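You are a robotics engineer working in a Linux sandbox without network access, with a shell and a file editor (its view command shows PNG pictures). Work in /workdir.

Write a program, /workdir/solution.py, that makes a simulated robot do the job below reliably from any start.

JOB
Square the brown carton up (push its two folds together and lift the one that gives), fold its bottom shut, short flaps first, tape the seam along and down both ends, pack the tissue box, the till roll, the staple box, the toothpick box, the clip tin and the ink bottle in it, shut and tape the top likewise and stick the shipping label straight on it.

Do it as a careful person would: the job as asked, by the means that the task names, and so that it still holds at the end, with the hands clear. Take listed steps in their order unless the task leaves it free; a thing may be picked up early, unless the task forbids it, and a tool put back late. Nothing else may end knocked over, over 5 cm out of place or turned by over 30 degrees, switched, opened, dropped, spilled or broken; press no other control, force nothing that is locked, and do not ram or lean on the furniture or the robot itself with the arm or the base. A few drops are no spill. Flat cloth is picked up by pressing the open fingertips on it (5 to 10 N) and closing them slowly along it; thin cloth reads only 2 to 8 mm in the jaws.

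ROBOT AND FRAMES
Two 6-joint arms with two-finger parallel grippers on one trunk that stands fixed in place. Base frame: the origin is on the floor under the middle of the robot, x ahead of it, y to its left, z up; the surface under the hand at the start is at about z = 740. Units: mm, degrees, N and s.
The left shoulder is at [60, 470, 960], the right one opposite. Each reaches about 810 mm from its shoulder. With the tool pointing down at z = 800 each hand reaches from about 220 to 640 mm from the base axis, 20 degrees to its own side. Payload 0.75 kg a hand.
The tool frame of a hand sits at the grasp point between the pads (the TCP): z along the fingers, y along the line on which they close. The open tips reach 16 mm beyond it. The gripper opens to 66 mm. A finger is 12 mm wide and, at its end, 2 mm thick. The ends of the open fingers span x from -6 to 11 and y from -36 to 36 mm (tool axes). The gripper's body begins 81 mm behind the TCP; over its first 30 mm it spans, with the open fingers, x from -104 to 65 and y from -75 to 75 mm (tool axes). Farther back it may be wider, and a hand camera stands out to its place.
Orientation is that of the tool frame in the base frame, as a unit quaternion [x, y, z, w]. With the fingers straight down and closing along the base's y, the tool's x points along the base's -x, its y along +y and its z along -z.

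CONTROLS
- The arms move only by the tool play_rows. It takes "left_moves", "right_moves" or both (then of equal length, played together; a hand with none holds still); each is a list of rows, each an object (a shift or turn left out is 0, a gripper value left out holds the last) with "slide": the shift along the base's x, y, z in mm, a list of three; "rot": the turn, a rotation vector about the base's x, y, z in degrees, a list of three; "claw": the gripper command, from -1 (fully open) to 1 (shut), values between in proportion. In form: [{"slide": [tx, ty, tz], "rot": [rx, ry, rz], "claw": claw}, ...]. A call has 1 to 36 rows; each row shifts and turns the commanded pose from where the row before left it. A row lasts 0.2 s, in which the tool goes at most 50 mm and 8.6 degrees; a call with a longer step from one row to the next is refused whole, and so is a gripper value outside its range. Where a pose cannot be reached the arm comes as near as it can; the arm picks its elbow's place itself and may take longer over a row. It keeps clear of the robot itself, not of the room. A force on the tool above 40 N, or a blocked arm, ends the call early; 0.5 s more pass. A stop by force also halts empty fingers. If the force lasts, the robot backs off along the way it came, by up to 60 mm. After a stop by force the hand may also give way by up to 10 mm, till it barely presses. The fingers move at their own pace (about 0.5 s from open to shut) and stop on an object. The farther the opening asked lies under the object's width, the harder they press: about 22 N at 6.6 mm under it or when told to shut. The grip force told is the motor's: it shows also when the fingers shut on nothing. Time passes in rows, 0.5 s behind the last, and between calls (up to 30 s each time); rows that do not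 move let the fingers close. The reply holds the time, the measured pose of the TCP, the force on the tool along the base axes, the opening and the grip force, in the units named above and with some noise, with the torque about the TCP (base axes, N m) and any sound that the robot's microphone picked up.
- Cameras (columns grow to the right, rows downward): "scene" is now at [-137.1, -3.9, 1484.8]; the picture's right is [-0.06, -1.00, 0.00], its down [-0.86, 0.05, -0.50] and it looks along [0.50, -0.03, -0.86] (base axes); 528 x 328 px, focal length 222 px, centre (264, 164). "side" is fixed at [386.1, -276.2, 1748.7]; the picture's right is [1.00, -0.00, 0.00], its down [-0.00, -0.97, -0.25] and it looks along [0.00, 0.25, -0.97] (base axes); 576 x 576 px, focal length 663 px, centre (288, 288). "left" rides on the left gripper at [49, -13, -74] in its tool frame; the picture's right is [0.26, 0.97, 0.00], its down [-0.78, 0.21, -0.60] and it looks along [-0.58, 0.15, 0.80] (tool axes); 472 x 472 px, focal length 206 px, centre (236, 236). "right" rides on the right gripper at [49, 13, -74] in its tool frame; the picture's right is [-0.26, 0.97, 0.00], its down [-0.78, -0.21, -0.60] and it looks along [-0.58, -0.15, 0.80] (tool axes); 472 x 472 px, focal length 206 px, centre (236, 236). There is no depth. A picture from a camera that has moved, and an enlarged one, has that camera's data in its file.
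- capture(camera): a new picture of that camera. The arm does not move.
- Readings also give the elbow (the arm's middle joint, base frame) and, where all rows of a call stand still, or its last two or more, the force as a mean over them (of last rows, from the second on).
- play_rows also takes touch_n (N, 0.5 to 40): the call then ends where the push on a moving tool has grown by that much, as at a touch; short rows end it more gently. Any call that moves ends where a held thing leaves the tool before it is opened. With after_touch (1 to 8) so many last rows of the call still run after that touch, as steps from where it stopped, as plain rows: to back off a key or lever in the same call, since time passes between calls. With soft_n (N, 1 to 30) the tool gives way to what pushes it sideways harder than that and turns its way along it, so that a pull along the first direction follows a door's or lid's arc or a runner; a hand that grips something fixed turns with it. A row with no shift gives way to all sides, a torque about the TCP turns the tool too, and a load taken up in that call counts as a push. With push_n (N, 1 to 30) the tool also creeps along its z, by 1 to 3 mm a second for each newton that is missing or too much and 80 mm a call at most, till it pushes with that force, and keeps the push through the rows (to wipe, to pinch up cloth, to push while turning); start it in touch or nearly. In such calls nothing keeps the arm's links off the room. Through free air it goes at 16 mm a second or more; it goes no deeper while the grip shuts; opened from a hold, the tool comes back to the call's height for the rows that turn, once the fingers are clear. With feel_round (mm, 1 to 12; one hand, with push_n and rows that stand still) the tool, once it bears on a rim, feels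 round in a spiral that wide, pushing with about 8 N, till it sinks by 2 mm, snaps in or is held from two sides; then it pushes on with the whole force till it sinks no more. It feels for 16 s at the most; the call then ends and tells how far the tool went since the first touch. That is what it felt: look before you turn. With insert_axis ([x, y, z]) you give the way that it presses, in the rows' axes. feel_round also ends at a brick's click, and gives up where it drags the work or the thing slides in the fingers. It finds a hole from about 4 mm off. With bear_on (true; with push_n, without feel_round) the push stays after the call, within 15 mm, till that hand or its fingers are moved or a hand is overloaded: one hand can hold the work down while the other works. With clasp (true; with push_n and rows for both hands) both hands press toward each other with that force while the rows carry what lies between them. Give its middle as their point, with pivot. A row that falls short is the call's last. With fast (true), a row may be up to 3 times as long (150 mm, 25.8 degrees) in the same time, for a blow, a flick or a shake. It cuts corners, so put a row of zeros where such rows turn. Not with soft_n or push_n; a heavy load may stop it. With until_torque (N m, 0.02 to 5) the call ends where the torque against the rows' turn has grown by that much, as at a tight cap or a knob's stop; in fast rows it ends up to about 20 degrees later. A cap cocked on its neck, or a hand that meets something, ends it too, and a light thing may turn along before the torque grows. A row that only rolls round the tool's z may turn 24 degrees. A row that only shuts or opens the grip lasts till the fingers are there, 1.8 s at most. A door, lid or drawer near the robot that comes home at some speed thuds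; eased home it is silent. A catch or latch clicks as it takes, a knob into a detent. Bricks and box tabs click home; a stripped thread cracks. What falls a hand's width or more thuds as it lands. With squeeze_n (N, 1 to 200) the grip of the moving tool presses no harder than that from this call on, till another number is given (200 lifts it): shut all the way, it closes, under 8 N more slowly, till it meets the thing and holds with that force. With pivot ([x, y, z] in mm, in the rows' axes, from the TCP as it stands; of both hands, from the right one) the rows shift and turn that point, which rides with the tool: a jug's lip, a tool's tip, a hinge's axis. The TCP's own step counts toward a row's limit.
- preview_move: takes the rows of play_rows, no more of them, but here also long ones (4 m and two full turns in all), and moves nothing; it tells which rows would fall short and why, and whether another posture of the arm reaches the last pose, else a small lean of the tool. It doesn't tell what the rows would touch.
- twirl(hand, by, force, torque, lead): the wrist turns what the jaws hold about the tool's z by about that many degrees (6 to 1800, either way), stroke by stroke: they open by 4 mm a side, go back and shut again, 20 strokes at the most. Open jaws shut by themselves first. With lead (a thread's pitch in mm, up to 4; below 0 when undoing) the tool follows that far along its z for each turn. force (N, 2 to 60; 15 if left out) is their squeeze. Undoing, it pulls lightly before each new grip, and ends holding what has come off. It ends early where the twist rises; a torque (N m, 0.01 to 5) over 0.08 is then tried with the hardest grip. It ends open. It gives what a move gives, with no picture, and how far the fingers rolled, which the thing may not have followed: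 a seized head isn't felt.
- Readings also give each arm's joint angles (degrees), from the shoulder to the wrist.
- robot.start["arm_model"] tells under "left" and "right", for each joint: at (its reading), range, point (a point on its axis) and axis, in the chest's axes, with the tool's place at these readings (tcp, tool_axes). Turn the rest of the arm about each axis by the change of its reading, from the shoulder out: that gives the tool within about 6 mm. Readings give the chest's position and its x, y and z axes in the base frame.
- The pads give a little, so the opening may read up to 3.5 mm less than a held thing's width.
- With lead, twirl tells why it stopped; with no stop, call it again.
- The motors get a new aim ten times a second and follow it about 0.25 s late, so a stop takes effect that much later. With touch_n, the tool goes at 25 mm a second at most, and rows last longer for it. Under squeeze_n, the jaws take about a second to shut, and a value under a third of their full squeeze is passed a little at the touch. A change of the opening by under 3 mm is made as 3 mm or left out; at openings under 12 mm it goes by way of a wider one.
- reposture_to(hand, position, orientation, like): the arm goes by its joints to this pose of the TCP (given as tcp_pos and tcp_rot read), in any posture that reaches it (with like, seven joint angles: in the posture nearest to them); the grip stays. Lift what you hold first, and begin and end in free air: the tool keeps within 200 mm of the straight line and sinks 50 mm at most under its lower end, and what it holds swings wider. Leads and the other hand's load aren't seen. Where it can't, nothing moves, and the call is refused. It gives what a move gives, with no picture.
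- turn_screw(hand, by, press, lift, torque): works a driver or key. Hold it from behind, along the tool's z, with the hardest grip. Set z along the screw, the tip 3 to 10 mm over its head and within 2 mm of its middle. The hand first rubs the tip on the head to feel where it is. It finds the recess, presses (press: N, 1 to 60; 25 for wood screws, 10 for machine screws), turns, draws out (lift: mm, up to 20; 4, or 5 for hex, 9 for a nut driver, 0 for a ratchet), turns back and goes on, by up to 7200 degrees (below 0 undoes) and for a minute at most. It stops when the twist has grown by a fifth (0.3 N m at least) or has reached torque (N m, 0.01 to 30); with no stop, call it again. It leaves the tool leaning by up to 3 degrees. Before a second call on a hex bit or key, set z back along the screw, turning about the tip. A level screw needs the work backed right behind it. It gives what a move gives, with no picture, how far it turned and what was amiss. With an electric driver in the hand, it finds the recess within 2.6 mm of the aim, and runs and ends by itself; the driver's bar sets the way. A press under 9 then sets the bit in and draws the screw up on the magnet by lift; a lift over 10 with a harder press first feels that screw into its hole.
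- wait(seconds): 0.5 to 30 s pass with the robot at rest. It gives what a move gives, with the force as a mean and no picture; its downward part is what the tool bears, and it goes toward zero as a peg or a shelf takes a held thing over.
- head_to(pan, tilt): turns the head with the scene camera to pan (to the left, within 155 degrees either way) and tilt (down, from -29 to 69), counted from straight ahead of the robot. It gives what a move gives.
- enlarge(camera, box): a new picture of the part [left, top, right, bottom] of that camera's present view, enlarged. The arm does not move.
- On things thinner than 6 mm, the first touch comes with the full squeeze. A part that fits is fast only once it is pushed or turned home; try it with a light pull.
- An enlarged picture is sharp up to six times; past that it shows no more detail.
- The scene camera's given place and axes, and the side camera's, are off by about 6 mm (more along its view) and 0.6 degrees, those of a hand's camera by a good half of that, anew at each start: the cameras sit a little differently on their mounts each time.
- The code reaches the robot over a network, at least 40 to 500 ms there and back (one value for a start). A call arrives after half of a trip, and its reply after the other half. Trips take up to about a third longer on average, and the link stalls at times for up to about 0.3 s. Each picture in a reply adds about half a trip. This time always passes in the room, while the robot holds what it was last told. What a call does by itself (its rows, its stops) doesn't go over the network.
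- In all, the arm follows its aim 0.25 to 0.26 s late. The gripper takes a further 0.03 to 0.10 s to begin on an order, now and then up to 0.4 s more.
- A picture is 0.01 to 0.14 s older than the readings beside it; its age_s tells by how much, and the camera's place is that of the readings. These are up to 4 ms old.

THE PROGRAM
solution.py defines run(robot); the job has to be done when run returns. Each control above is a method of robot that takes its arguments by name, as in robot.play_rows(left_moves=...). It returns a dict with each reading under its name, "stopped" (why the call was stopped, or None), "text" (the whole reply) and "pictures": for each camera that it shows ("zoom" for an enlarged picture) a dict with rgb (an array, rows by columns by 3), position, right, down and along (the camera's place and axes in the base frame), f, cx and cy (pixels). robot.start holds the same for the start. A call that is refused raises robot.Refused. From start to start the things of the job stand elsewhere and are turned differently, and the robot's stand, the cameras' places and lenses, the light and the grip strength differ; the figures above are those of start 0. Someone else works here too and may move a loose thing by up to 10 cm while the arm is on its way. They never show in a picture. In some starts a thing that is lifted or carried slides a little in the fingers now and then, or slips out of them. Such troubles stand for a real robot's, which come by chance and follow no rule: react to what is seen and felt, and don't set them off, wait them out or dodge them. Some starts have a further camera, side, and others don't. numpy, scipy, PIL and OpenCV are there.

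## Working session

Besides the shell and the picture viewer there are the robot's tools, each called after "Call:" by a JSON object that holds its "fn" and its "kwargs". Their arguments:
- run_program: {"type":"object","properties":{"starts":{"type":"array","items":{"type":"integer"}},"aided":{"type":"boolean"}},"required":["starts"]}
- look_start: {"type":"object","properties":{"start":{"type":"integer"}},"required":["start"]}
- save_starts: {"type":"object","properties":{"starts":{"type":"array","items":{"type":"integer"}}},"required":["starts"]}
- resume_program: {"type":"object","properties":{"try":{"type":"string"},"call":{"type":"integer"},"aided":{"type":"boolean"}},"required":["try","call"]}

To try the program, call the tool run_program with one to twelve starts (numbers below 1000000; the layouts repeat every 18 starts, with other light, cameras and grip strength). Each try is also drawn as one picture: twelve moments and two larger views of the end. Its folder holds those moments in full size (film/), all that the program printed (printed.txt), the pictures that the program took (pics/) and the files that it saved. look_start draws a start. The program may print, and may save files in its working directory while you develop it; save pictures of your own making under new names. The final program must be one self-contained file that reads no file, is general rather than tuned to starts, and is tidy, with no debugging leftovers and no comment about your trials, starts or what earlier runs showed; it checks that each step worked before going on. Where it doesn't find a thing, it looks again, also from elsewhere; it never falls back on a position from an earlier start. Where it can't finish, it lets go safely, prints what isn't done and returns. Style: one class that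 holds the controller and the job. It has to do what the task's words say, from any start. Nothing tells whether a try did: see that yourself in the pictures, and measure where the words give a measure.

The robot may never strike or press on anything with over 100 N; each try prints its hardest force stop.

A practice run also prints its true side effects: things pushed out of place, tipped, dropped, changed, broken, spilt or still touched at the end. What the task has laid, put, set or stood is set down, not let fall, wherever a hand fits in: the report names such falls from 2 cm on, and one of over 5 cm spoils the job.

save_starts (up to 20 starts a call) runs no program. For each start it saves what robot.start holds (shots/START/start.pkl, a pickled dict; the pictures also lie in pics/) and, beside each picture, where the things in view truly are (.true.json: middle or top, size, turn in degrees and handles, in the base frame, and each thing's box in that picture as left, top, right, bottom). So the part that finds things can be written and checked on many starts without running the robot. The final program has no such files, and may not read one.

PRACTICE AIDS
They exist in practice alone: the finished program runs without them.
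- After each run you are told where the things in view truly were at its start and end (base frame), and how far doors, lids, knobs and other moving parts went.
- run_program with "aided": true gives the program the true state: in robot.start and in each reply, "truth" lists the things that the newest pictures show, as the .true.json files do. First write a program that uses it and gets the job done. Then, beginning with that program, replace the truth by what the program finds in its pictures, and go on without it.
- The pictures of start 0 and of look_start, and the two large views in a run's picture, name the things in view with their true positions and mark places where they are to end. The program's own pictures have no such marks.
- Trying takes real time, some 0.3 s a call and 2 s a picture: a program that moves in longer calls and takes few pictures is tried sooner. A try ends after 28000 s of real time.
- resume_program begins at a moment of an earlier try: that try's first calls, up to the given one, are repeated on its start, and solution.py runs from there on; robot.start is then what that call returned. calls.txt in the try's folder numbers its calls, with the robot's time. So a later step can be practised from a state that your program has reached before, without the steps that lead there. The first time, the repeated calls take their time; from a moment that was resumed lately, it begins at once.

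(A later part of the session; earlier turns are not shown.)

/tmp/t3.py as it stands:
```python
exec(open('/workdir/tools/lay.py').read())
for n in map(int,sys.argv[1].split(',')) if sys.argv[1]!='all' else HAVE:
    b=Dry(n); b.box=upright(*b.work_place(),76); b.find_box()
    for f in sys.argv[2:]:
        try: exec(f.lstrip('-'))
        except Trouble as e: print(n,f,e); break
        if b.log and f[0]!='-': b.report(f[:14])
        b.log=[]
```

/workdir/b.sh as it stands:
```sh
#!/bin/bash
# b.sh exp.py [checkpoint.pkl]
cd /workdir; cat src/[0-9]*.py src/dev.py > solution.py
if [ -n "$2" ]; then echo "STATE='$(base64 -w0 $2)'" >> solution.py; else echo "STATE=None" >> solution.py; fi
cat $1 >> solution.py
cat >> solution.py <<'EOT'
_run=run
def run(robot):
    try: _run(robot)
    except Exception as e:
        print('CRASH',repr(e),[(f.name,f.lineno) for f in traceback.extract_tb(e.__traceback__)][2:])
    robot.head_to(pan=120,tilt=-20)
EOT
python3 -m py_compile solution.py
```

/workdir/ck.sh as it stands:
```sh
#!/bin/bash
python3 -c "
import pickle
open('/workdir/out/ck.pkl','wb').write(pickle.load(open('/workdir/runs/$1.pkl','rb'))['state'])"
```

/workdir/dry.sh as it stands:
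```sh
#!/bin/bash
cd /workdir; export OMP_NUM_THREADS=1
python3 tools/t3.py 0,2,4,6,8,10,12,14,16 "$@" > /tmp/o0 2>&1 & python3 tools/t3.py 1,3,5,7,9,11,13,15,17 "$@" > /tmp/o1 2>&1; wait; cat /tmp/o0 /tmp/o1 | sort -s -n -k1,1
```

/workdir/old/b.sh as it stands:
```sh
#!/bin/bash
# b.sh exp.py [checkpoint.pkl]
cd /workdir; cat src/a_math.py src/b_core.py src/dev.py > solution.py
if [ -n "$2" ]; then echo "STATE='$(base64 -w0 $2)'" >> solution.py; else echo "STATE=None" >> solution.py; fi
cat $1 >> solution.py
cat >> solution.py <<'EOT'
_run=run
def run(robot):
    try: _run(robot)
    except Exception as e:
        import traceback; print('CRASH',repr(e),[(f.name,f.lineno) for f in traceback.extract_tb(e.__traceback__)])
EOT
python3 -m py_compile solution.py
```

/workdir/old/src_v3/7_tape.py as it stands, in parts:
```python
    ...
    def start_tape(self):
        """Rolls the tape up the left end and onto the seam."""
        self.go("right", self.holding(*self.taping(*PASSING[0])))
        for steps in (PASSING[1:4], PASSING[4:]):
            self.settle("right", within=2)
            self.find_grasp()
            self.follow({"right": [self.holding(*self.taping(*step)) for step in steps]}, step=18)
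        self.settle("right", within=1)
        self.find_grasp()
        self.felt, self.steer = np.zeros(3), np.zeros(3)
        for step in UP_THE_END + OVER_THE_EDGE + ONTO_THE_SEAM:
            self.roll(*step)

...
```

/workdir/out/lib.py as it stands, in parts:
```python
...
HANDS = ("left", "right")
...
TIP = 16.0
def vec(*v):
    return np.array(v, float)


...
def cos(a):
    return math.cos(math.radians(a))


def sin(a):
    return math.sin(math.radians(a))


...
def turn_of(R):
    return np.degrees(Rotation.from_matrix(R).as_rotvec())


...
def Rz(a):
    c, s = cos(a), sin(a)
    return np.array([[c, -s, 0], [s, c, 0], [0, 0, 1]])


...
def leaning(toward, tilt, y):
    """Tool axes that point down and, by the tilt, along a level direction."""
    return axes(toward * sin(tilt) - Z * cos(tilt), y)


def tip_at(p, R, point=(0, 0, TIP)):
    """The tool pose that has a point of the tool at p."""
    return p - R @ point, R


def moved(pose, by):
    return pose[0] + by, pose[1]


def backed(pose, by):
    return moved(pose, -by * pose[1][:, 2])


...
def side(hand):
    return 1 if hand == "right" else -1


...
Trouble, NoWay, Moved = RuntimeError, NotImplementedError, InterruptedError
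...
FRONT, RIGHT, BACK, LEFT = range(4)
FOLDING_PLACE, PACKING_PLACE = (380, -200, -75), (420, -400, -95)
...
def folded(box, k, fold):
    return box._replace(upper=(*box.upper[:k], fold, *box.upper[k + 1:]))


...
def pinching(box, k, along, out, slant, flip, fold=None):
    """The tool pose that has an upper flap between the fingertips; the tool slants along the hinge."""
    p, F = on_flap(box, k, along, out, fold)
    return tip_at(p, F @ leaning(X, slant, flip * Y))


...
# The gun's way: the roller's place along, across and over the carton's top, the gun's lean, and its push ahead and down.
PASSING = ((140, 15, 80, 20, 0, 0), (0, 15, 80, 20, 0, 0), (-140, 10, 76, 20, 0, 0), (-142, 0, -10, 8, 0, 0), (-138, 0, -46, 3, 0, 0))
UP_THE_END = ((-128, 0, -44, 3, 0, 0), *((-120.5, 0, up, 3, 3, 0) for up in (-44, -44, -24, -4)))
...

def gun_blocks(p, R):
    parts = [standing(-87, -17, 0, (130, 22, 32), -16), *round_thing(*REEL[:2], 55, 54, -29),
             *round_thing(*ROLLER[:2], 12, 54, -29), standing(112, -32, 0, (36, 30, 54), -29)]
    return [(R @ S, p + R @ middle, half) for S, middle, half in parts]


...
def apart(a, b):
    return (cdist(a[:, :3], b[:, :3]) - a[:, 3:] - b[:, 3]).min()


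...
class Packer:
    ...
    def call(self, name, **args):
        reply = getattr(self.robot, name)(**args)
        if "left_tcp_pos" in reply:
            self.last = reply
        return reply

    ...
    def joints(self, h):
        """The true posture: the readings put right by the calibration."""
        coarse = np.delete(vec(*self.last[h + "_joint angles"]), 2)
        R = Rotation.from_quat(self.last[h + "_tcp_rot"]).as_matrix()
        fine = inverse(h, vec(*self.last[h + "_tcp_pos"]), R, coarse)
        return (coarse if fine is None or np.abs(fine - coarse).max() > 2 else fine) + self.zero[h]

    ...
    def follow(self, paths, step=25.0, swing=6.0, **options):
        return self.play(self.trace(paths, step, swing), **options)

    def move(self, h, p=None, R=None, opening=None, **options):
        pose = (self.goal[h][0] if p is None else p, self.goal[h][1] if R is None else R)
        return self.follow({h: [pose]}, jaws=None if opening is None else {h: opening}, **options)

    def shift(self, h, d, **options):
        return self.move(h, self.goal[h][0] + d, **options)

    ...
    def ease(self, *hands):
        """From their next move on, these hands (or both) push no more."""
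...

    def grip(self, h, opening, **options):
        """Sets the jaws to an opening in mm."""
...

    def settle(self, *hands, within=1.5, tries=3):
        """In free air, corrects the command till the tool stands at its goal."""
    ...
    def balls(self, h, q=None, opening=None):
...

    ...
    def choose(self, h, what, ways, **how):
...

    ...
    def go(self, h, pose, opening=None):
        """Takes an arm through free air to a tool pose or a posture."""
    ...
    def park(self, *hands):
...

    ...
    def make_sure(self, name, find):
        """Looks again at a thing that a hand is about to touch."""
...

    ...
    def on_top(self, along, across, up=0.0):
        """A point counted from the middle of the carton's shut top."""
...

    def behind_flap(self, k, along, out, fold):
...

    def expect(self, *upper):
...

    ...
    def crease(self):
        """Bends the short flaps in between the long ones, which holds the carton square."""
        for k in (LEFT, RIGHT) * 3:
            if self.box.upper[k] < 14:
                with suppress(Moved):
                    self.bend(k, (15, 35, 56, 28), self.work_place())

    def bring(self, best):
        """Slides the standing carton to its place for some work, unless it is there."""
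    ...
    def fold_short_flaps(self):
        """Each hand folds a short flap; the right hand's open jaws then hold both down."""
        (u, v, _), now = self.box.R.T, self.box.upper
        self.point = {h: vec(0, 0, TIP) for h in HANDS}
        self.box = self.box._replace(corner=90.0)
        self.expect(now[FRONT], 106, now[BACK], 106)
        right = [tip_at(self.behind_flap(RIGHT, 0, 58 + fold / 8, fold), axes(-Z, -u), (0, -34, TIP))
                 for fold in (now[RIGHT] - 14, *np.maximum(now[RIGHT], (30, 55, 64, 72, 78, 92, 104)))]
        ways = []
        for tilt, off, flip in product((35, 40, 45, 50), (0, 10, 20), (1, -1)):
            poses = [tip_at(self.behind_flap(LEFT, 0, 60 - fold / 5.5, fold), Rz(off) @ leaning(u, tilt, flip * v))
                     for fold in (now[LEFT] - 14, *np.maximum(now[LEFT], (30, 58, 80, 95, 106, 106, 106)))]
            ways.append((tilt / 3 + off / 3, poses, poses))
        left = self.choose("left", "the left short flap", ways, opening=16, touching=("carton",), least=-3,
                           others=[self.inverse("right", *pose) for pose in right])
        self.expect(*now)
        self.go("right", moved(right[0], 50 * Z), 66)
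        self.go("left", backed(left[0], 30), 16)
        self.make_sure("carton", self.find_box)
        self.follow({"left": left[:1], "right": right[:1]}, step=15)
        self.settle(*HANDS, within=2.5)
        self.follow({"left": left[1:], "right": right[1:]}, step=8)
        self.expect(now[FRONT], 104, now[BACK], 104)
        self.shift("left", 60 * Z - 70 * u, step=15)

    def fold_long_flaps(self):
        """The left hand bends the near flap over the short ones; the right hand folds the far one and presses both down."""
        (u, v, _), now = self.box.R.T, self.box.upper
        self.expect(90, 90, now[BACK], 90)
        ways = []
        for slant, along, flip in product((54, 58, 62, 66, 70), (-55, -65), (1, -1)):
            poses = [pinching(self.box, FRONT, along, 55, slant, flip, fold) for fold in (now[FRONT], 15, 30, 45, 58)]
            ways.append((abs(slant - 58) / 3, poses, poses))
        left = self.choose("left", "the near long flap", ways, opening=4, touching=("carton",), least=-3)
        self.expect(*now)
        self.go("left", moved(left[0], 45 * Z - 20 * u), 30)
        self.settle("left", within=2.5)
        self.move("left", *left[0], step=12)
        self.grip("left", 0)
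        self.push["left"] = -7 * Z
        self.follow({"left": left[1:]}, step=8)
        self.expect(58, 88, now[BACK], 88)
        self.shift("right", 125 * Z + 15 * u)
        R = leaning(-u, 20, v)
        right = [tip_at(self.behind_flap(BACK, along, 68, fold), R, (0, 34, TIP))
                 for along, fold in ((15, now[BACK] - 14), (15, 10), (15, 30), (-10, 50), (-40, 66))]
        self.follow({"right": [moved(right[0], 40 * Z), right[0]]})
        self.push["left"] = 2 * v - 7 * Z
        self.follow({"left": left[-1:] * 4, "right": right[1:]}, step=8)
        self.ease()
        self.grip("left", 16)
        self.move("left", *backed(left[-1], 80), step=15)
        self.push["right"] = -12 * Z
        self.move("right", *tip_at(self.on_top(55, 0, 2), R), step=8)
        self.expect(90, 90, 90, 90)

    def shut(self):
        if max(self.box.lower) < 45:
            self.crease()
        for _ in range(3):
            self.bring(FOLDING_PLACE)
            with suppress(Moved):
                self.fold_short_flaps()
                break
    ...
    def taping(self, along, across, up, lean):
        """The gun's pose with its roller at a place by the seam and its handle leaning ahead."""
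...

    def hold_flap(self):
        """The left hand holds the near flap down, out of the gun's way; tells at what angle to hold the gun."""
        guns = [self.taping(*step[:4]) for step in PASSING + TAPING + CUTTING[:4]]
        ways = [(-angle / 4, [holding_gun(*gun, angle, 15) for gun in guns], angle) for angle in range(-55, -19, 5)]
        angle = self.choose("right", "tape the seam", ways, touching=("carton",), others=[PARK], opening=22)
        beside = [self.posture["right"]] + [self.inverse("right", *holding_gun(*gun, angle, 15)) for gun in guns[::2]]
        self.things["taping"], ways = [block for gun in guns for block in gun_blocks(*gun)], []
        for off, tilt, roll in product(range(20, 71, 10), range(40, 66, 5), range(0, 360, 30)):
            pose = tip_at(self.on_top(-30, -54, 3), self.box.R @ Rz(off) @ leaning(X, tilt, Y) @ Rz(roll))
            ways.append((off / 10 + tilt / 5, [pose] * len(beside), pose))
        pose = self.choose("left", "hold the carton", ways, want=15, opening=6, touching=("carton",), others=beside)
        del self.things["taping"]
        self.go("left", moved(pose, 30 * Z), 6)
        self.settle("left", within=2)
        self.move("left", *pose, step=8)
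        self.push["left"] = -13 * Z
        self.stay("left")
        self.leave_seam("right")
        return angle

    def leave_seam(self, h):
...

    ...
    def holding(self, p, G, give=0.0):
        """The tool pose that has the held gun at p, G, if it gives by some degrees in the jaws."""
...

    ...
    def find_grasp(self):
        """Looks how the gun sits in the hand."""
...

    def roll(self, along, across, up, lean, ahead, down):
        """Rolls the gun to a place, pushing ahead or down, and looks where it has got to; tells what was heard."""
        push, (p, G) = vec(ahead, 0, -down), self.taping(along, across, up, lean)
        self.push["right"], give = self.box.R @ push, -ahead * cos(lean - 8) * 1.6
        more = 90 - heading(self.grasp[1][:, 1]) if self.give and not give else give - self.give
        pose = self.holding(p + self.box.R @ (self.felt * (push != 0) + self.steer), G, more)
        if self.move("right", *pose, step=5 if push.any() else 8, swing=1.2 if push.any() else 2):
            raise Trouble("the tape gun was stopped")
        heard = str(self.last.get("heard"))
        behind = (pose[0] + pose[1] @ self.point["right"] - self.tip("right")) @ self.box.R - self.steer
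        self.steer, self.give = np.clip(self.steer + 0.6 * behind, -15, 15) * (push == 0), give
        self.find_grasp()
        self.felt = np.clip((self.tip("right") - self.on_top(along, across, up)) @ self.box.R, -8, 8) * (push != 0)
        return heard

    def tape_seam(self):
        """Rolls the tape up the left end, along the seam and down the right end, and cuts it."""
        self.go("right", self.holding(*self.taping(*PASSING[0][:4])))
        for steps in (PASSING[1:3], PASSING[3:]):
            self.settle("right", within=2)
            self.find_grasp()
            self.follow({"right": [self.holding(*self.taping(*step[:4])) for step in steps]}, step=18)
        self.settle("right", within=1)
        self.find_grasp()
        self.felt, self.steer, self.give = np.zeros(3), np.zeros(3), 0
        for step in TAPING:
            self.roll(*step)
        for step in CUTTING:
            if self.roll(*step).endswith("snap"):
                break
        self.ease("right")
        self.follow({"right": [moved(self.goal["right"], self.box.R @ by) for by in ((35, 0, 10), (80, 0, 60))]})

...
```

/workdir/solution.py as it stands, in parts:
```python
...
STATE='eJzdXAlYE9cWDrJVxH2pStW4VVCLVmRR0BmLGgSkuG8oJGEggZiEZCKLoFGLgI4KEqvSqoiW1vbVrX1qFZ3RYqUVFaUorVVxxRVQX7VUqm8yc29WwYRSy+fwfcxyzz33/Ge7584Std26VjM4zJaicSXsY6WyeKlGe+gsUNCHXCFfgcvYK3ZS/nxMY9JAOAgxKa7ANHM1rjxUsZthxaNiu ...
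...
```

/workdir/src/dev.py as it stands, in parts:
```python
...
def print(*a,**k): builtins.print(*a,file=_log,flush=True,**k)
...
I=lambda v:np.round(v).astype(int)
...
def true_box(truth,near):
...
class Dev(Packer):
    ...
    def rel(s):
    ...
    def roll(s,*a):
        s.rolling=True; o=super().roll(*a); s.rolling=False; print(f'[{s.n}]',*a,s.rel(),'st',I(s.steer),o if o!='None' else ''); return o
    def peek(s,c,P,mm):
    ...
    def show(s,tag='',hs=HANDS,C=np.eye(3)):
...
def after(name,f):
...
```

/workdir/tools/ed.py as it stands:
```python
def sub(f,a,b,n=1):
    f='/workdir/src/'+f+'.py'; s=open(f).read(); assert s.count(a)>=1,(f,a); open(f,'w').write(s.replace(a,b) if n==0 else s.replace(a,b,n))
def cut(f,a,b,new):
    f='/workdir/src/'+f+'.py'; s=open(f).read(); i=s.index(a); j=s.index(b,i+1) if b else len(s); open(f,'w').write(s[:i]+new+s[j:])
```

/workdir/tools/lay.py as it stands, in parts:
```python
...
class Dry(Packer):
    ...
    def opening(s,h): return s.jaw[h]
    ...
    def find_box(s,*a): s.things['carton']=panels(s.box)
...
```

```bash
cd /workdir && cp -r src old/src_ctx_$(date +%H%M) && python3 - <<'E'
exec(open('tools/ed.py').read())
sub('6_fold','self.behind_flap(RIGHT, 0, 58','self.behind_flap(RIGHT, 14, 58')
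sub('6_fold','self.behind_flap(LEFT, 0, 60','self.behind_flap(LEFT, -14, 60')
cut('6_fold','        self.shift("left", 60 * Z - 70 * u, step=15)',None,'''        self.shift("left", 60 * Z - 70 * u, step=15)
        self.find_box()

    def fold_near_flap(self):
        """The left hand pinches the near flap and holds it bent over the short ones."""
        now, ways = self.box.upper, []
        self.expect(90, 90, now[BACK], 90)
        for slant, along, flip in product((54, 58, 62, 66, 70), (-55, -65), (1, -1)):
            poses = [pinching(self.box, FRONT, along - 20, 100, slant, flip, now[FRONT])]
            poses += [pinching(self.box, FRONT, along, 55, slant, flip, fold) for fold in np.linspace(now[FRONT], 58, 5)]
            ways.append((abs(slant - 58) / 3, poses[1:], poses))
        poses = self.choose("left", "the near long flap", ways, opening=4, touching=("carton",), least=-3)
        self.expect(*now)
        self.go("left", poses[0], 30)
        self.settle("left", within=2.5)
        self.move("left", *poses[1], step=12)
        if self.grip("left", 0) < 0.8:
            raise Moved("the fingers miss the near long flap")
        self.push["left"] = self.box.R @ (0, 2, -6)
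        self.follow({"left": poses[2:]}, step=8)
        self.expect(58, 88, now[BACK], 88)

    def astride(self, along, up):
        """The pose of the right hand with a fingertip over each long flap."""
        return tip_at(self.on_top(along, 0, up), self.box.R @ leaning(-X, 20, Y))

    def press_flaps(self, along):
        self.push["right"] = -12 * Z
        self.move("right", *self.astride(along, 2), step=8)
        self.expect(90, 90, 90, 90)

    def fold_far_flap(self):
        """The right hand draws the far flap over, takes the near one from the left hand and presses both down."""
        def behind(fold):
            return tip_at(self.behind_flap(BACK, 15, 68, fold), self.astride(0, 0)[1], (0, 34, TIP))

        self.shift("right", self.box.R @ (15, 0, 125))
        self.find_box()
        start = behind(self.box.upper[BACK] - 14)
        self.go("right", moved(start, 40 * Z), 66)
        self.move("right", *start)
        for fold in (25, 45, 64, 66, 68, 70):
            self.push = {"left": self.box.R @ (0, 3, -4), "right": self.box.R @ (0, -4 * cos(fold), -5 * sin(fold))}
            self.follow({"left": [self.goal["left"]], "right": [behind(fold)]}, step=8)
            self.box = folded(self.box, BACK, fold)
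            self.find_box()
            if self.box.upper[BACK] > 57:
                self.ease("left")
                self.grip("left", 16)
                self.move("left", *backed(self.goal["left"], 80), step=15)
                self.press_flaps(-15)
                self.ease()
                self.move("right", *self.astride(-15, 80), step=12)
                return self.expect(52, 88, 52, 88)
        raise Moved("the carton slides away under the far long flap")

    def let_go(self):
        """Opens the hands and takes them out of the way."""
        self.ease()
        for h in HANDS:
            if self.opening(h) < 16:
                self.grip(h, 24)
            self.park(h)

    def shut(self):
        for _ in range(5):
            with suppress(Moved):
                if min(self.box.upper[RIGHT], self.box.upper[LEFT]) < 75:
                    self.crease()
                    self.bring(FOLDING_PLACE)
                    self.fold_short_flaps()
                self.fold_near_flap()
                self.fold_far_flap()
            self.let_go()
            self.find_box()
            if min(self.box.upper) > 42:
                return
        raise Trouble("the flaps do not stay folded")
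''')
sub('6_fold','            if self.box.upper[k] < 14:','            if self.box.upper[k] < 14 and max(self.box.lower) < 45:')
sub('7_tape','''        guns = [self.taping(*step[:4]) for step in PASSING''','''        self.go("right", self.astride(55, 80), 66)
        self.settle("right", within=3)
        self.make_sure("carton", self.find_box)
        self.press_flaps(55)
        self.find_box()
        guns = [self.taping(*step[:4]) for step in PASSING''')
sub('7_tape','''range(0, 360, 30)):
            pose = tip_at(self.on_top(-30, -54, 3), self.box.R @ Rz(off) @ leaning(X, tilt, Y) @ Rz(roll))
            ways.append((off / 10 + tilt / 5, [pose] * len(beside), pose))''','''range(0, 360, 15)):
            pose = tip_at(self.on_top(-30, -54, 3), self.box.R @ Rz(off) @ leaning(X, tilt, Y) @ Rz(roll))
            if abs(pose[1][2, 1]) < cos(tilt) - 0.08:
                ways.append((off / 10 + tilt / 5, [pose] * len(beside), pose))''')
cut('7_tape','    def roll(self','        more = 90','''    def roll(self, along, across, up, lean, ahead=0, down=0):
        """Rolls the gun to a place, pushing ahead or down, and looks where it has got to; tells what was heard."""
        push, (p, G) = vec(ahead, 0, -down), self.taping(along, across, up, lean)
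        self.push["right"], give = self.box.R @ push, -ahead * cos(lean - 8) * 1.6
''')
sub('7_tape','    def tape_seam(self):','''    def lay_tape(self, steps):
        """Sets the roller on, more firmly and to either side till the tape is heard to unroll, and rolls it along."""
        heard = ""
        for firm, aside in SETTING_ON:
            way = np.array(steps) * (1, 1, 1, 1, firm, firm) + (0, aside, 0, 0, 0, 0)
            heard += self.roll(*way[0])
            if firm >= 1 and "rip" in heard:
                break
        for step in way[1:]:
            self.roll(*step)

    def tape_seam(self):''')
sub('7_tape','''        for step in TAPING:
            self.roll(*step)
''','''        for free, laying in TAPING:
            for step in free:
                self.roll(*step)
            self.lay_tape(laying)
''')
sub('7_tape','for step in PASSING + TAPING + CUTTING[:4]]','for step in sum(sum(TAPING, ()), PASSING) + CUTTING[:4]]')
sub('7_tape','self.taping(*PASSING[0][:4])','self.taping(*PASSING[0])')
sub('7_tape','self.holding(*self.taping(*step[:4])) for step in steps','self.holding(*self.taping(*step)) for step in steps')
cut('2_shapes','PASSING = ','\n\ndef gun_blocks','''PASSING = ((140, 15, 80, 20), (0, 15, 80, 20), (-140, 10, 76, 20), (-142, 0, -10, 8), (-138, 0, -43, 3))
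TO_THE_END = ((-128, 0, -41, 3),)
UP_THE_END = tuple((-120.5, 0, up, 3, 3, 0) for up in (-41, -30, -17, -4))
OVER_THE_EDGE = ((-126, 0, -2, 3), (-128, 8, 68, 14), (-90, 8, 68, 14), (-90, 4, 40, 10), (-90, 0, 17, 8))
ALONG_THE_SEAM = tuple((along, 0, 12, 8, 0, 7) for along in (-90, -80, *range(-56, 95, 25)))
ROUND_THE_EDGE = ((94, 0, 16, 8), (106, 0, 26, 25), (122, 0, 22, 55), (134, 0, 6, 74), (132, 0, -12, 80))
DOWN_THE_END = tuple((120.5, 0, up, 80, -4, 0) for up in (-12, -22, -32, -41))
TAPING = ((TO_THE_END, UP_THE_END), (OVER_THE_EDGE, ALONG_THE_SEAM), (ROUND_THE_EDGE, DOWN_THE_END))
CUTTING = tuple((120.5, 0, -41, lean, -3, 0) for lean in (65, 52, 45, 38, 31, 25))
# Setting the roller on: the part of its push, and how far to the side.
SETTING_ON = ((0.55, 0), (1, 0), (1.2, 0), (1.4, 5), (1.4, -5), (1.7, 0))
''')
sub('dev',"print(f'[{s.n}]',*a,s.rel()","print(f'[{s.n}]',*(f'{x:g}' for x in (*a,0,0)[:6]),s.rel()")
E
cat tools/t3.py; cat tools/lay.py
```

```text
exec(open('/workdir/tools/lay.py').read())
import traceback
for n in map(int,sys.argv[1].split(',')) if sys.argv[1]!='all' else HAVE:
    b=Dry(n)
    for f in sys.argv[2:]:
        try: exec(f.lstrip('-'))
        except Trouble as e: print(n,f,'FAIL',e,[x.name for x in traceback.extract_tb(e.__traceback__)][2:],b.note[:150]); break
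        if b.log and f[0]!='-': b.report(f[2:9])
        b.log=[]; b.note=''
exec(open('/workdir/tools/L.py').read())
import re,zlib
EDGE=[234,266,230,256,324,240,254,284,270,240,238,276,268,288,242,258,304,256]
def truth(n):
    K={}
    for f in sorted(glob.glob(f'/workdir/shots/{n}/pics/*.true.json')):
        d=json.load(open(f)); K|={t['name']:t for t in (d if isinstance(d,list) else d.get('things',d.get('truth')))}
    for f in sorted(glob.glob('/workdir/runs/*/d_*_gun.pkl')):
        if int(f.split('start')[1].split('/')[0])%18==n: return K|pickle.load(open(f,'rb'))['known']
    return K
HAVE=list(range(18))
class Dry(Packer):
    def __init__(s,n):
        class R: start=pickle.load(open(f'/workdir/shots/{n}/start.pkl','rb'))
        s.dry=False; super().__init__(R); s.dry=True; s.known=K=truth(n); s.jaw={h:66 for h in HANDS}; s.log=[]; s.no=n
        for h in HANDS: s.posture[h]=PARK.copy(); s.goal[h]=s.forward(h,PARK)
        for f in sorted(glob.glob('/workdir/runs/1*/log.txt'))[::-1]:
            m=re.search(r'CHECKPOINT (\d+) square_up',open(f).read())
            if m and int(f.split('start')[1].split('/')[0])%18==n:
                d=pickle.loads(zlib.decompress(open(f.replace('log.txt',f'ck_{m[1]}.pkl'),'rb').read()))
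                for k in 'things flat edge gun gun_home label goods'.split(): setattr(s,k,d[k])
                s.box=lying(*s.flat); return
        t=K.get('brown carton inside'); s.flat=A(*(t['top']+Rz(t['yaw'])[:,1]*45)[:2],t['yaw']) if t else A(*K['brown carton']['centre'][:2],K['brown carton']['yaw']); s.edge=EDGE[n]; s.box=lying(*s.flat)
        m=A(*s.flat[:2],0)+Rz(s.flat[2])[:,0]*80; s.things['sheet']=[standing(m[0]+330,m[1],0,(200,600,400))]
        at=lambda n:A(*K[n]['centre'][:2],K[n]['yaw'])
        s.gun=s.gun_home=at('red tape gun'); s.label=at('shipping label'); s.find_gun(); s.find_label()
        for a,b in(('gun board','tape gun board'),('goods board',)*2):
            if b in K: t=K[b]; s.things[a]=[(Rz(t['yaw']),A(*t['centre']),A(*t['size'])/2)]
        for g in GOODS: s.goods[g]=at(g); s.find_good(g)
    def seek(s,name,near,*a): return near[:3]
    def look_closer(s,h,n): return np.zeros(4)
    def find_held_label(s,*a): return 0,0
    def see(s,c): return View(np.zeros((9,9,3),np.float32),A(0,0,0),np.eye(3),9,A(4,4))
    def zoom(s,*a): return s.see(0)
    def dump(s,*a,**k): pass
    def joints(s,h): return s.posture[h] if s.dry else super().joints(h)
    def opening(s,h): return s.jaw[h]
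    def play(s,postures,jaws=None,hold=0,**o):
        s.jaw.update({h:o or s.width for h,o in (jaws or {}).items()})
        for k in range(len(next(iter(postures.values())))):
            for h in postures: s.posture[h]=postures[h][k]
            s.log.append((dict(s.posture),dict(s.jaw),{h:s.balls(h) for h in HANDS}))
        for h in postures: s.goal[h]=s.forward(h,s.posture[h])
    def slide_flat(s,p): f=s.flat; super().slide_flat(p); s.note+=f' slide{np.round(s.flat-f).astype(int)}'
    def span(s): return max(super().span(),371) if s.tip('right')[2]<760 else super().span()
    note=''; width=2
    def report(s,tag='',skip=('carton','tape gun','table',*GOODS)):
        o=f'{s.no:2d} {tag}'
        for h in HANDS:
            qs=[l[0][h] for l in s.log]; k=int(np.argmin([min(margin(q),q[2]-24,abs(q[4])) for q in qs])); q=qs[k]
            B=[l[2][h] for l in s.log]
            c=min((gaps(np.vstack([x[16:] for x in B]),bs).min(),nm[:7]) for nm,bs in s.things.items() if nm not in skip)
            o+=f' | {h[0]} sl {min(margin(q),q[2]-24,abs(q[4])):3.0f} cl {c[0]:3.0f} {c[1]:7s}'
        d=[apart(*(l[2][h] for h in HANDS)) for l in s.log]
        print(' '.join(o.split()),f'arms {min(d):.0f}',s.note); s.log=[]; s.note=''
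    def find_box(s,*a): s.things['carton']=panels(s.box)
    def find_grasp(s): pass
    def bare_length(s):
        import io,contextlib
        with contextlib.redirect_stdout(io.StringIO()): super().bare_length()
        return 0
    def carry(s,h,n,*a,**k):
        s.width=GOODS[n].width
        try: r=super().carry(h,n,*a,**k)
        finally: s.width=2
        s.note+=f' {h[0]}:{n[:3]}'; return r
    def swivel(s,n): super().swivel(n); s.note+=f' SW:{n[:3]}'
    def bottom(s): s.box=upright(*s.work_place(),76); s.find_box()
    def packing(s): s.box=Box(A(*s.work_place(PACKING_PLACE)[:2],792.25),Rz(-95),90,(0,0,0,0),(90,)*4); s.find_box()
    def top(s,f=0):
        for n in GOODS: s.things.pop(n,0)
        s.box=Box(A(*s.work_place()[:2],792.25),Rz(-95),90,(f,)*4,(90,)*4); s.find_box(); s.note=f'{s.box.middle[:2]}'
    def take_gun(s,a): s.width=22; r=super().take_gun(a); s.width=2; return r
    def plan_label(s):
        r=super().plan_label(); s.note+=f" skew {wrap(heading(r[0][1][1][:,2])-s.label[2]-90):.0f} dir {heading(r[3][:,1]):.0f} v {(r[2]-s.box.middle)@s.box.R[:,1]:.0f}"; return r
```

```bash
cd /workdir && cat > e.py <<'E'
def look(s):
    s.call('capture',camera='scene'); T=true_box(s.reply['truth'],s.box); s.show(f'{I((T.middle-s.box.middle)@s.box.R)} {I(turn_of(s.box.R.T@T.R))} {I(T.upper)} arms {apart(*(s.balls(h,s.joints(h)) for h in HANDS)):.0f}',C=s.box.R)
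def run(robot):
    b=Dev(robot,STATE); b.find_box(); after('follow',look); b.fold_near_flap(); b.fold_far_flap(); b.let_go(); b.find_box(); print(b.box.upper); b.hold_flap(); b.leave_seam('left')
E
./ck.sh 104_start44/v_0168_box; ./b.sh e.py out/ck.pkl; time ./dry.sh -'b.square_up()' 'b.shut()' 'b.tape()'
```

```text
0 shut() | l sl 21 cl 99 sheet | r sl 28 cl 110 sheet arms 19 
0 tape() | l sl 14 cl 93 sheet | r sl 14 cl -32 gun boa arms 15 
1 shut() | l sl 21 cl 131 trunk | r sl 28 cl 153 trunk arms 19 
1 tape() | l sl 14 cl 93 trunk | r sl 17 cl -32 gun boa arms 15 
2 shut() | l sl 21 cl 123 sheet | r sl 23 cl 114 sheet arms 19 
2 tape() | l sl 14 cl 93 trunk | r sl 17 cl -37 sheet arms 15 
3 shut() | l sl 10 cl 126 trunk | r sl 19 cl 144 trunk arms 22 
3 tape() | l sl 30 cl 124 trunk | r sl 17 cl -32 gun boa arms 17 
4 shut() | l sl 18 cl 123 trunk | r sl 15 cl 142 trunk arms 20 
4 tape() | l sl 16 cl 120 trunk | r sl 17 cl -32 gun boa arms 13 
5 shut() | l sl 21 cl 117 label | r sl 18 cl 144 trunk arms 19 
5 tape() | l sl 14 cl 93 trunk | r sl 17 cl -32 gun boa arms 15 
6 shut() | l sl 21 cl 131 trunk | r sl 35 cl 139 sheet arms 19 
6 tape() | l sl 14 cl 93 trunk | r sl 17 cl -32 gun boa arms 15 
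7 shut() | l sl 22 cl 129 trunk | r sl 26 cl 149 trunk arms 19 
7 tape() | l sl 18 cl 105 trunk | r sl 17 cl -33 sheet arms 11 
8 shut() | l sl 21 cl 131 trunk | r sl 27 cl 152 trunk arms 19 
8 tape() | l sl 13 cl 93 trunk | r sl 16 cl -32 gun boa arms 15 
9 shut() | l sl 21 cl 131 trunk | r sl 23 cl 149 trunk arms 19 
9 tape() | l sl 14 cl 93 trunk | r sl 16 cl -32 gun boa arms 15 
10 shut() | l sl 21 cl 131 trunk | r sl 23 cl 142 sheet arms 19 
10 tape() | l sl 14 cl 93 trunk | r sl 17 cl -32 gun boa arms 15 
11 shut() | l sl 21 cl 113 label | r sl 21 cl 146 trunk arms 19 
11 tape() | l sl 12 cl 93 trunk | r sl 17 cl -32 gun boa arms 15 
12 shut() | l sl 21 cl 130 trunk | r sl 27 cl 151 trunk arms 19 
12 tape() | l sl 12 cl 93 trunk | r sl 17 cl -32 gun boa arms 15 
13 shut() | l sl 21 cl 102 label | r sl 21 cl 147 trunk arms 19 
13 tape() | l sl 18 cl 110 trunk | r sl 17 cl -32 gun boa arms 11 
14 shut() | l sl 21 cl 131 trunk | r sl 18 cl 144 trunk arms 19 
14 tape() | l sl 14 cl 93 trunk | r sl 17 cl -32 gun boa arms 15 
15 shut() | l sl 21 cl 131 trunk | r sl 28 cl 153 trunk arms 19 
15 tape() | l sl 14 cl 93 trunk | r sl 17 cl -32 gun boa arms 15 
16 shut() | l sl 19 cl 95 label | r sl 13 cl 141 trunk arms 19 
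16 tape() | l sl 16 cl 112 label | r sl 17 cl -32 gun boa arms 11 
17 shut() | l sl 21 cl 131 trunk | r sl 28 cl 153 trunk arms 19 
17 tape() | l sl 14 cl 93 trunk | r sl 17 cl -32 gun boa arms 15 
real	2m20.032s
user	4m23.943s
sys	0m8.838s
```

Call:
{"fn": "resume_program", "kwargs": {"try": "104_start44", "call": 167, "aided": true}}

```text
start 44: the program ran to its end; ended at 388 s after 58 calls; force stops 0; side effects: none; picture: runs/108_start44/film.png
truly, at the start (base frame, mm): brown carton middle [491.0, -125.0, 742.0], turned -94.0 degrees; tissue box middle [524.0, 239.0, 768.0], turned -23.0 degrees; brown carton inside top [447.0, -123.0, 823.0], turned -94.0 degrees; till roll middle [465.0, 95.0, 776.0], turned -113.0 degrees; staple box middle [435.0, 276.0, 761.0], turned -23.0 degrees; toothpick box middle [375.0, 132.0, 763.0], turned -23.0 degrees; clip tin middle [405.0, 204.0, 762.0], turned -113.0 degrees; ink bottle middle [495.0, 167.0, 779.0], turned -113.0 degrees; shipping label middle [601.0, 123.0, 823.0], turned -113.0 degrees; brown carton left bottom flap middle [406.0, -95.0, 748.0], turned to 0.0 degrees (shut 90.0, open 0.0); brown carton front bottom flap middle [400.0, -120.0, 742.0], turned to 0.0 degrees (shut 90.0, open 0.0); brown carton left wall middle [493.0, -100.0, 748.0], turned to 2.0 degrees (shut 90.0, open 0.0); brown carton back bottom flap middle [390.0, -279.0, 751.0], turned to 0.0 degrees (shut 90.0, open 0.0); brown carton back wall middle [481.0, -285.0, 751.0], turned to 178.0 degrees (shut 90.0, open 0.0); brown carton left top flap middle [580.0, -106.0, 748.0], turned to 0.0 degrees (shut 90.0, open 0.0); brown carton front top flap middle [582.0, -131.0, 742.0], turned to 0.0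 degrees (shut 90.0, open 0.0)
truly, at the end (base frame, mm): brown carton middle [268.0, -207.0, 871.0], turned -89.0 degrees; tissue box middle [526.0, 242.0, 768.0], turned -23.0 degrees; brown carton inside top [349.0, -205.0, 916.0], turned -89.0 degrees; till roll middle [465.0, 99.0, 776.0], turned -113.0 degrees; staple box middle [437.0, 280.0, 761.0], turned -23.0 degrees; toothpick box middle [376.0, 137.0, 763.0], turned -23.0 degrees; clip tin middle [406.0, 208.0, 762.0], turned -113.0 degrees; ink bottle middle [496.0, 171.0, 779.0], turned -113.0 degrees; shipping label middle [602.0, 126.0, 823.0], turned -113.0 degrees; brown carton front bottom flap middle [300.0, -206.0, 947.0], turned to 52.0 degrees (shut 90.0, open 0.0); brown carton right bottom flap middle [351.0, -271.0, 920.0], turned to 87.5 degrees (shut 90.0, open 0.0); brown carton left bottom flap middle [348.0, -139.0, 920.0], turned to 87.4 degrees (shut 90.0, open 0.0); brown carton back bottom flap middle [399.0, -204.0, 947.0], turned to 52.2 degrees (shut 90.0, open 0.0); brown carton right wall middle [352.0, -312.0, 871.0], turned to 89.7 degrees (shut 90.0, open 0.0); brown carton left wall middle [347.0, -98.0, 871.0], turned to 89.7 degrees (shut 90.0, open 0.0); brown carton back wall middle [431.0, -203.0, 871.0], turned to 90.3 degrees (shut 90.0, open 0.0)
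truly, parts that move: brown carton left bottom flap turns from 90 (shut) to 0 (open) degrees: 0 at the start, 0 to 98.4 on the way, 87.4 at the end; brown carton front bottom flap turns from 90 (shut) to 0 (open) degrees: 0 at the start, -1.7 to 90.3 on the way, 52 at the end; brown carton left wall turns from 90 (shut) to 0 (open) degrees: 2 at the start, 2 to 90.4 on the way, 89.7 at the end; brown carton back bottom flap turns from 90 (shut) to 0 (open) degrees: 0 at the start, -1.4 to 90.3 on the way, 52.2 at the end; brown carton back wall turns from 90 (shut) to 0 (open) degrees: 178 at the start, 89.6 to 178 on the way, 90.3 at the end; brown carton left top flap turns from 90 (shut) to 0 (open) degrees: 0 at the start, 0 to 0 on the way, -0 at the end; brown carton front top flap turns from 90 (shut) to 0 (open) degrees: 0 at the start, 0 to 0 on the way, 0 at the end; brown carton right bottom flap turns from 90 (shut) to 0 (open) degrees: 103.7 at the start, 87.1 to 105 on the way, 87.5 at the end
```

```bash
cd /workdir && r=$(ls runs | tail -1); echo $r; sed 's/  */ /g; s/\[ /[/g' runs/$r/log.txt
```

```text
108_start44
[168] box U [378 -196 -73 87 -1 106 -2 98] q=0.69x18 off [-1 4 0 1] err [0 0 0 0 0 3 0 -1] dz -1
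[175] [0 0 1] [0 0 0] [-2 104 -1 98] arms 48 | l e=[0 -3 7] r=1 f=[13 1 -3] op=30 | r e=[4 4 2] r=1 f=[-1 0 -6] op=66
[176] grip left 2.3 32.8
[178] [-3 -12 1] [0 0 -3] [57 105 -1 95] arms 24 | l e=[0 -3 5] r=1 f=[-3 3 -2] op=2 | r e=[5 5 2] r=1 f=[-1 -2 -5] op=66
[180] [-4 -7 1] [0 0 -3] [58 88 -1 88] arms 83 | l e=[-1 2 4] r=1 f=[0 2 -4] op=2 | r e=[0 -1 -2] r=1 f=[1 0 7] op=66
[181] box U [370 -194 -75 90 58 89 -2 87] q=0.65x17 off [-8 1 -3 3] err [0 0 0 0 0 1 0 0] dz -1
[184] [0 0 1] [0 0 0] [58 88 -1 88] arms 74 | l e=[-1 2 4] r=1 f=[1 2 -4] op=2 | r e=[2 0 1] r=0 f=[1 0 1] op=66
[186] [2 -8 4] [2 0 -1] [60 88 15 88] arms 57 | l e=[0 -7 4] r=1 f=[-2 4 -2] op=2 | r e=[2 2 -1] r=0 f=[-1 -4 -4] op=66
[188] box U [361 -198 -76 90 57 86 15 84] q=0.49x68 off [-9 -4 -1 0] err [0 0 0 0 -3 -2 0 -4] dz -4
[190] [2 -4 3] [2 0 -1] [60 88 43 88] arms 47 | l e=[1 -10 3] r=1 f=[-2 5 -2] op=2 | r e=[3 4 -2] r=0 f=[-1 -4 -3] op=66
[191] box U [356 -201 -78 90 58 87 41 83] q=0.49x34 off [-5 -2 -1 0] err [-1 0 0 0 -2 -1 -3 -5] dz -3
[193] [2 -5 1] [0 0 -2] [60 88 56 88] arms 49 | l e=[1 -11 2] r=1 f=[-1 5 -2] op=3 | r e=[4 9 3] r=2 f=[0 -6 -6] op=66
[194] box U [352 -203 -80 89 58 87 57 82] q=0.55x34 off [-5 -3 -2 0] err [0 0 0 0 -2 -1 1 -6] dz -1
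[196] [2 -4 1] [0 0 -2] [60 88 59 88] arms 50 | l e=[1 -11 2] r=2 f=[-1 5 -2] op=3 | r e=[4 9 3] r=1 f=[-1 -5 -7] op=66
[197] box U [348 -205 -83 89 60 87 60 82] q=0.58x17 off [-4 -2 -3 0] err [0 0 0 0 -1 -2 1 -7] dz -1
[200] [-1 -4 1] [0 -1 -6] [60 88 62 88] arms 119 | l e=[1 -2 -3] r=1 f=[-4 0 2] op=16 | r e=[3 3 2] r=1 f=[-1 -2 -6] op=66
[202] [0 2 1] [0 0 -6] [90 90 90 90] arms 105 | l e=[0 -2 -3] r=1 f=[-3 0 1] op=16 | r e=[5 1 -1] r=1 f=[-3 3 -11] op=65
[204] [-1 1 1] [0 0 -6] [45 87 46 87] arms 123 | l e=[0 -2 -3] r=1 f=[-3 0 1] op=16 | r e=[2 2 -3] r=1 f=[1 0 3] op=66
[207] box U [349 -204 -88 90 47 87 46 86] q=0.66x15 off [1 1 -6 1] err [0 0 0 0 2 0 0 86] dz -1
(np.float64(46.6806998824468), np.float64(87.45941495628927), np.float64(45.97796178094681), np.float64(86.29043769593657))
[209] box U [349 -204 -88 90 46 88 46 86] q=0.68x15 off [0 0 0 0] err [0 0 0 0 1 0 0 -1] dz -1
[211] [0 2 1] [0 0 0] [90 90 90 90] arms 707 | l e=[-1 -1 0] r=1 f=[0 -3 2] op=16 | r e=[4 2 -2] r=1 f=[-2 2 -8] op=65
[212] box U [349 -204 -88 89 88 89 89 88] q=0.67x17 off [0 0 0 0] err [-2 0 0 -1 -2 -1 -1 -2] dz -1
[219] [0 2 1] [0 0 0] [90 90 90 90] arms 81 | l e=[-1 3 0] r=1 f=[5 1 -3] op=6 | r e=[4 2 -2] r=1 f=[-2 2 -9] op=65
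[222] [0 0 1] [0 0 0] [90 90 53 90] arms 91 | l e=[-2 0 -1] r=0 f=[6 2 -14] op=5 | r e=[0 0 -1] r=1 f=[2 1 5] op=66
[224] [1 1 1] [0 0 0] [52 88 52 87] arms 104 | l e=[1 1 -8] r=1 f=[7 2 1] op=6 | r e=[0 0 -1] r=1 f=[2 1 5] op=66
```

```bash
cd /workdir && python3 - <<'E'
exec(open('tools/ed.py').read())
sub('6_fold','(0, 3, -4), "right": self.box.R @ (0, -4 * cos(fold)','(0, 4.5, -4), "right": self.box.R @ (0, -3.5 * cos(fold)')
sub('6_fold','upper[BACK] > 57','upper[BACK] > 54')
sub('6_fold','min(self.box.upper) > 42','min(self.box.upper) > 38')
sub('6_fold','self.expect(52, 88, 52, 88)','self.expect(48, 88, 48, 88)')
E
cat > e.py <<'E'
def look(s):
    s.call('capture',camera='right'); s.call('capture',camera='scene'); print([t['name'][-12:] for t in s.reply['truth']][:0],end='')
    try:
        T=true_box(s.reply['truth'],s.box); s.frame=(T.middle,T.R); s.show(f'{I((T.middle-s.box.middle)@s.box.R)} {I(turn_of(s.box.R.T@T.R))} {s.rel().partition("TRUE")[2]}',C=s.box.R)
    except Exception as e: print(e)
def run(robot):
    b=Dev(robot,STATE); b.find_grasp(); after('roll',look); b.lay_tape(DOWN_THE_END)
    for step in CUTTING:
        if b.roll(*step).endswith("snap"): break
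E
./ck.sh 104_start38/v_0634_held; ./b.sh e.py out/ck.pkl
```

```text
(no output)
```

Call:
{"fn": "resume_program", "kwargs": {"try": "104_start38", "call": 633, "aided": true}}

```text
start 38: the program ran to its end; ended at 1063 s after 46 calls; force stops 0; side effects: tc carton back top is still touched; tc gun is still touched; picture: runs/109_start38/film.png
truly, at the start (base frame, mm): tissue box middle [403.0, 194.0, 768.0], turned 1.0 degrees; brown carton inside top [397.0, -146.0, 823.0], turned -102.0 degrees; till roll middle [406.0, 38.0, 776.0], turned -89.0 degrees; staple box middle [306.0, 192.0, 761.0], turned 1.0 degrees; toothpick box middle [309.0, 36.0, 763.0], turned 1.0 degrees; clip tin middle [308.0, 114.0, 762.0], turned -89.0 degrees; ink bottle middle [405.0, 116.0, 779.0], turned -89.0 degrees; shipping label middle [520.0, 118.0, 823.0], turned -89.0 degrees; brown carton left bottom flap middle [361.0, -112.0, 748.0], turned to 0.0 degrees (shut 90.0, open 0.0); brown carton front bottom flap middle [351.0, -136.0, 742.0], turned to 0.0 degrees (shut 90.0, open 0.0); brown carton back bottom flap middle [317.0, -292.0, 751.0], turned to 0.0 degrees (shut 90.0, open 0.0); brown carton left wall middle [446.0, -131.0, 748.0], turned to 2.0 degrees (shut 90.0, open 0.0); brown carton back wall middle [406.0, -312.0, 751.0], turned to 178.0 degrees (shut 90.0, open 0.0); brown carton left top flap middle [531.0, -150.0, 748.0], turned to 0.0 degrees (shut 90.0, open 0.0); brown carton front top flap middle [530.0, -175.0, 742.0], turned to 0.0 degrees (shut 90.0, open 0.0); brown carton back top flap middle [495.0, -331.0, 751.0], turned to 0.0 degrees (shut 90.0, open 0.0)
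truly, at the end (base frame, mm): brown carton middle [445.0, -201.0, 792.0], turned -83.0 degrees; tissue box middle [400.0, -259.0, 767.0], turned -37.0 degrees; brown carton inside top [364.0, -210.0, 748.0], turned -83.0 degrees; till roll middle [395.0, -149.0, 776.0], turned -120.0 degrees; staple box middle [333.0, -168.0, 760.0], turned -41.0 degrees; toothpick box middle [335.0, -167.0, 788.0], turned 139.0 degrees; clip tin middle [397.0, -261.0, 801.0], turned 175.0 degrees; ink bottle middle [312.0, -222.0, 775.0], turned 26.0 degrees; shipping label middle [520.0, 118.0, 823.0], turned -89.0 degrees; brown carton back top flap middle [323.0, -219.0, 843.0], turned to 90.3 degrees (shut 90.0, open 0.0); brown carton left top flap middle [357.0, -147.0, 839.0], turned to 90.0 degrees (shut 90.0, open 0.0); brown carton back wall middle [283.0, -224.0, 792.0], turned to 91.6 degrees (shut 90.0, open 0.0); brown carton left wall middle [351.0, -106.0, 792.0], turned to 88.4 degrees (shut 90.0, open 0.0); brown carton front top flap middle [405.0, -206.0, 843.0], turned to 90.2 degrees (shut 90.0, open 0.0); brown carton right top flap middle [371.0, -278.0, 839.0], turned to 90.0 degrees (shut 90.0, open 0.0); brown carton back bottom flap middle [323.0, -219.0, 742.0], turned to 90.0 degrees (shut 90.0, open 0.0)
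truly, parts that move: brown carton left bottom flap turns from 90 (shut) to 0 (open) degrees: 0 at the start, -0.6 to 97.1 on the way, 89.7 at the end; brown carton front bottom flap turns from 90 (shut) to 0 (open) degrees: 0 at the start, -1.5 to 90.3 on the way, 90 at the end; brown carton back bottom flap turns from 90 (shut) to 0 (open) degrees: 0 at the start, -8.5 to 90.3 on the way, 90 at the end; brown carton left wall turns from 90 (shut) to 0 (open) degrees: 2 at the start, 2 to 135 on the way, 88.4 at the end; brown carton back wall turns from 90 (shut) to 0 (open) degrees: 178 at the start, 45 to 178 on the way, 91.6 at the end; brown carton left top flap turns from 90 (shut) to 0 (open) degrees: 0 at the start, -1.8 to 97.5 on the way, 90 at the end; brown carton front top flap turns from 90 (shut) to 0 (open) degrees: 0 at the start, -8 to 90.3 on the way, 90.2 at the end; brown carton back top flap turns from 90 (shut) to 0 (open) degrees: 0 at the start, 0 to 90.3 on the way, 90.3 at the end
```

```bash
cd /workdir && r=$(ls runs | tail -1); echo $r; sed 's/  */ /g; s/\[ /[/g' runs/$r/log.txt
```

```text
109_start38
[636] 120.5 0 -12 80 -2.2 0 at [119 -4 -11] lean 81 a=-32 pin [-19 -5 1] wag [-1 1] q=0.59x2 st [0 -6 -1] 
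[][638] [6 -1 0] [0 0 0] | l e=[-1 0 -1] r=1 f=[5 2 -16] op=4 | r e=[4 5 1] r=1 f=[-3 1 -2] op=22
[640] 120.5 0 -12 80 -4 0 at [117 -4 -8] lean 82 a=-32 pin [-20 -4 1] wag [-1 0] q=0.56 st [0 -4 -1] 
[][642] [6 -1 0] [0 0 0] | l e=[-1 0 -1] r=1 f=[5 2 -16] op=4 | r e=[1 3 1] r=1 f=[-3 0 -1] op=22
[644] 120.5 0 -12 80 -4.8 0 at [119 -1 -12] lean 80 a=-32 pin [-18 -4 1] wag [-1 2] q=0.58 st [0 -3 -2] 
[][646] [6 -1 0] [0 0 0] | l e=[-1 0 -1] r=1 f=[5 2 -16] op=4 | r e=[0 2 3] r=2 f=[-5 1 -2] op=22
[648] 120.5 5 -12 80 -5.6 0 at [118 -1 -11] lean 81 a=-32 pin [-19 -4 1] wag [-1 1] q=0.58 st [0 -1 -2] rip
[][650] [6 -1 0] [0 0 0] | l e=[-1 0 -1] r=1 f=[5 2 -16] op=4 | r e=[0 0 1] r=2 f=[-6 1 -1] op=22
[652] 120.5 5 -22 80 -5.6 0 at [117 2 -17] lean 82 a=-32 pin [-20 -3 1] wag [-1 1] q=0.58 st [0 1 -4] rip
[][654] [6 -1 0] [0 0 0] | l e=[-1 0 -1] r=1 f=[5 2 -16] op=4 | r e=[0 -2 6] r=2 f=[-7 2 -3] op=22
[656] 120.5 5 -32 80 -5.6 0 at [117 5 -32] lean 81 a=-33 pin [-19 -4 2] wag [-1 2] q=0.60 st [0 0 -4] 
[][658] [6 -1 0] [0 0 0] | l e=[-1 0 -1] r=1 f=[5 2 -16] op=4 | r e=[0 0 4] r=2 f=[-7 2 -3] op=22
[660] 120.5 5 -41 80 -5.6 0 at [121 10 -46] lean 80 a=-32 pin [-17 -4 1] wag [-1 3] q=0.60 st [0 0 -4] rip
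[][662] [6 -1 0] [0 0 0] | l e=[-1 0 -1] r=1 f=[5 2 -16] op=4 | r e=[0 0 4] r=2 f=[-6 2 -2] op=22
[664] 120.5 0 -41 65 -3 0 at [118 2 -38] lean 67 a=-32 pin [-18 -4 1] wag [-1 2] q=0.65 st [0 -2 -5] 
[][666] [6 -1 0] [0 0 0] | l e=[-1 0 -1] r=1 f=[5 2 -16] op=4 | r e=[-1 4 5] r=2 f=[-4 1 -3] op=22
[668] 120.5 0 -41 52 -3 0 at [118 8 -39] lean 54 a=-32 pin [-18 -2 0] wag [-1 3] q=0.63 st [0 -6 -8] 
[][670] [6 -1 0] [0 0 0] | l e=[-1 0 -1] r=1 f=[5 2 -16] op=4 | r e=[-2 8 9] r=2 f=[-5 2 -5] op=22
[672] 120.5 0 -41 45 -3 0 at [124 13 -45] lean 44 a=-29 pin [-17 -2 0] wag [-2 6] q=0.66 st [0 -9 -9] 
[][674] [6 -1 0] [0 0 0] | l e=[-1 0 -1] r=1 f=[5 2 -16] op=3 | r e=[-4 10 10] r=3 f=[-5 2 -6] op=23
[676] 120.5 0 -41 38 -3 0 at [124 5 -40] lean 40 a=-29 pin [-18 -2 1] wag [-3 6] q=0.65 st [0 -11 -9] snap
[][678] [6 -1 0] [0 0 0] | l e=[-1 0 -1] r=1 f=[5 2 -16] op=4 | r e=[2 13 9] r=3 f=[-8 2 -9] op=23
```

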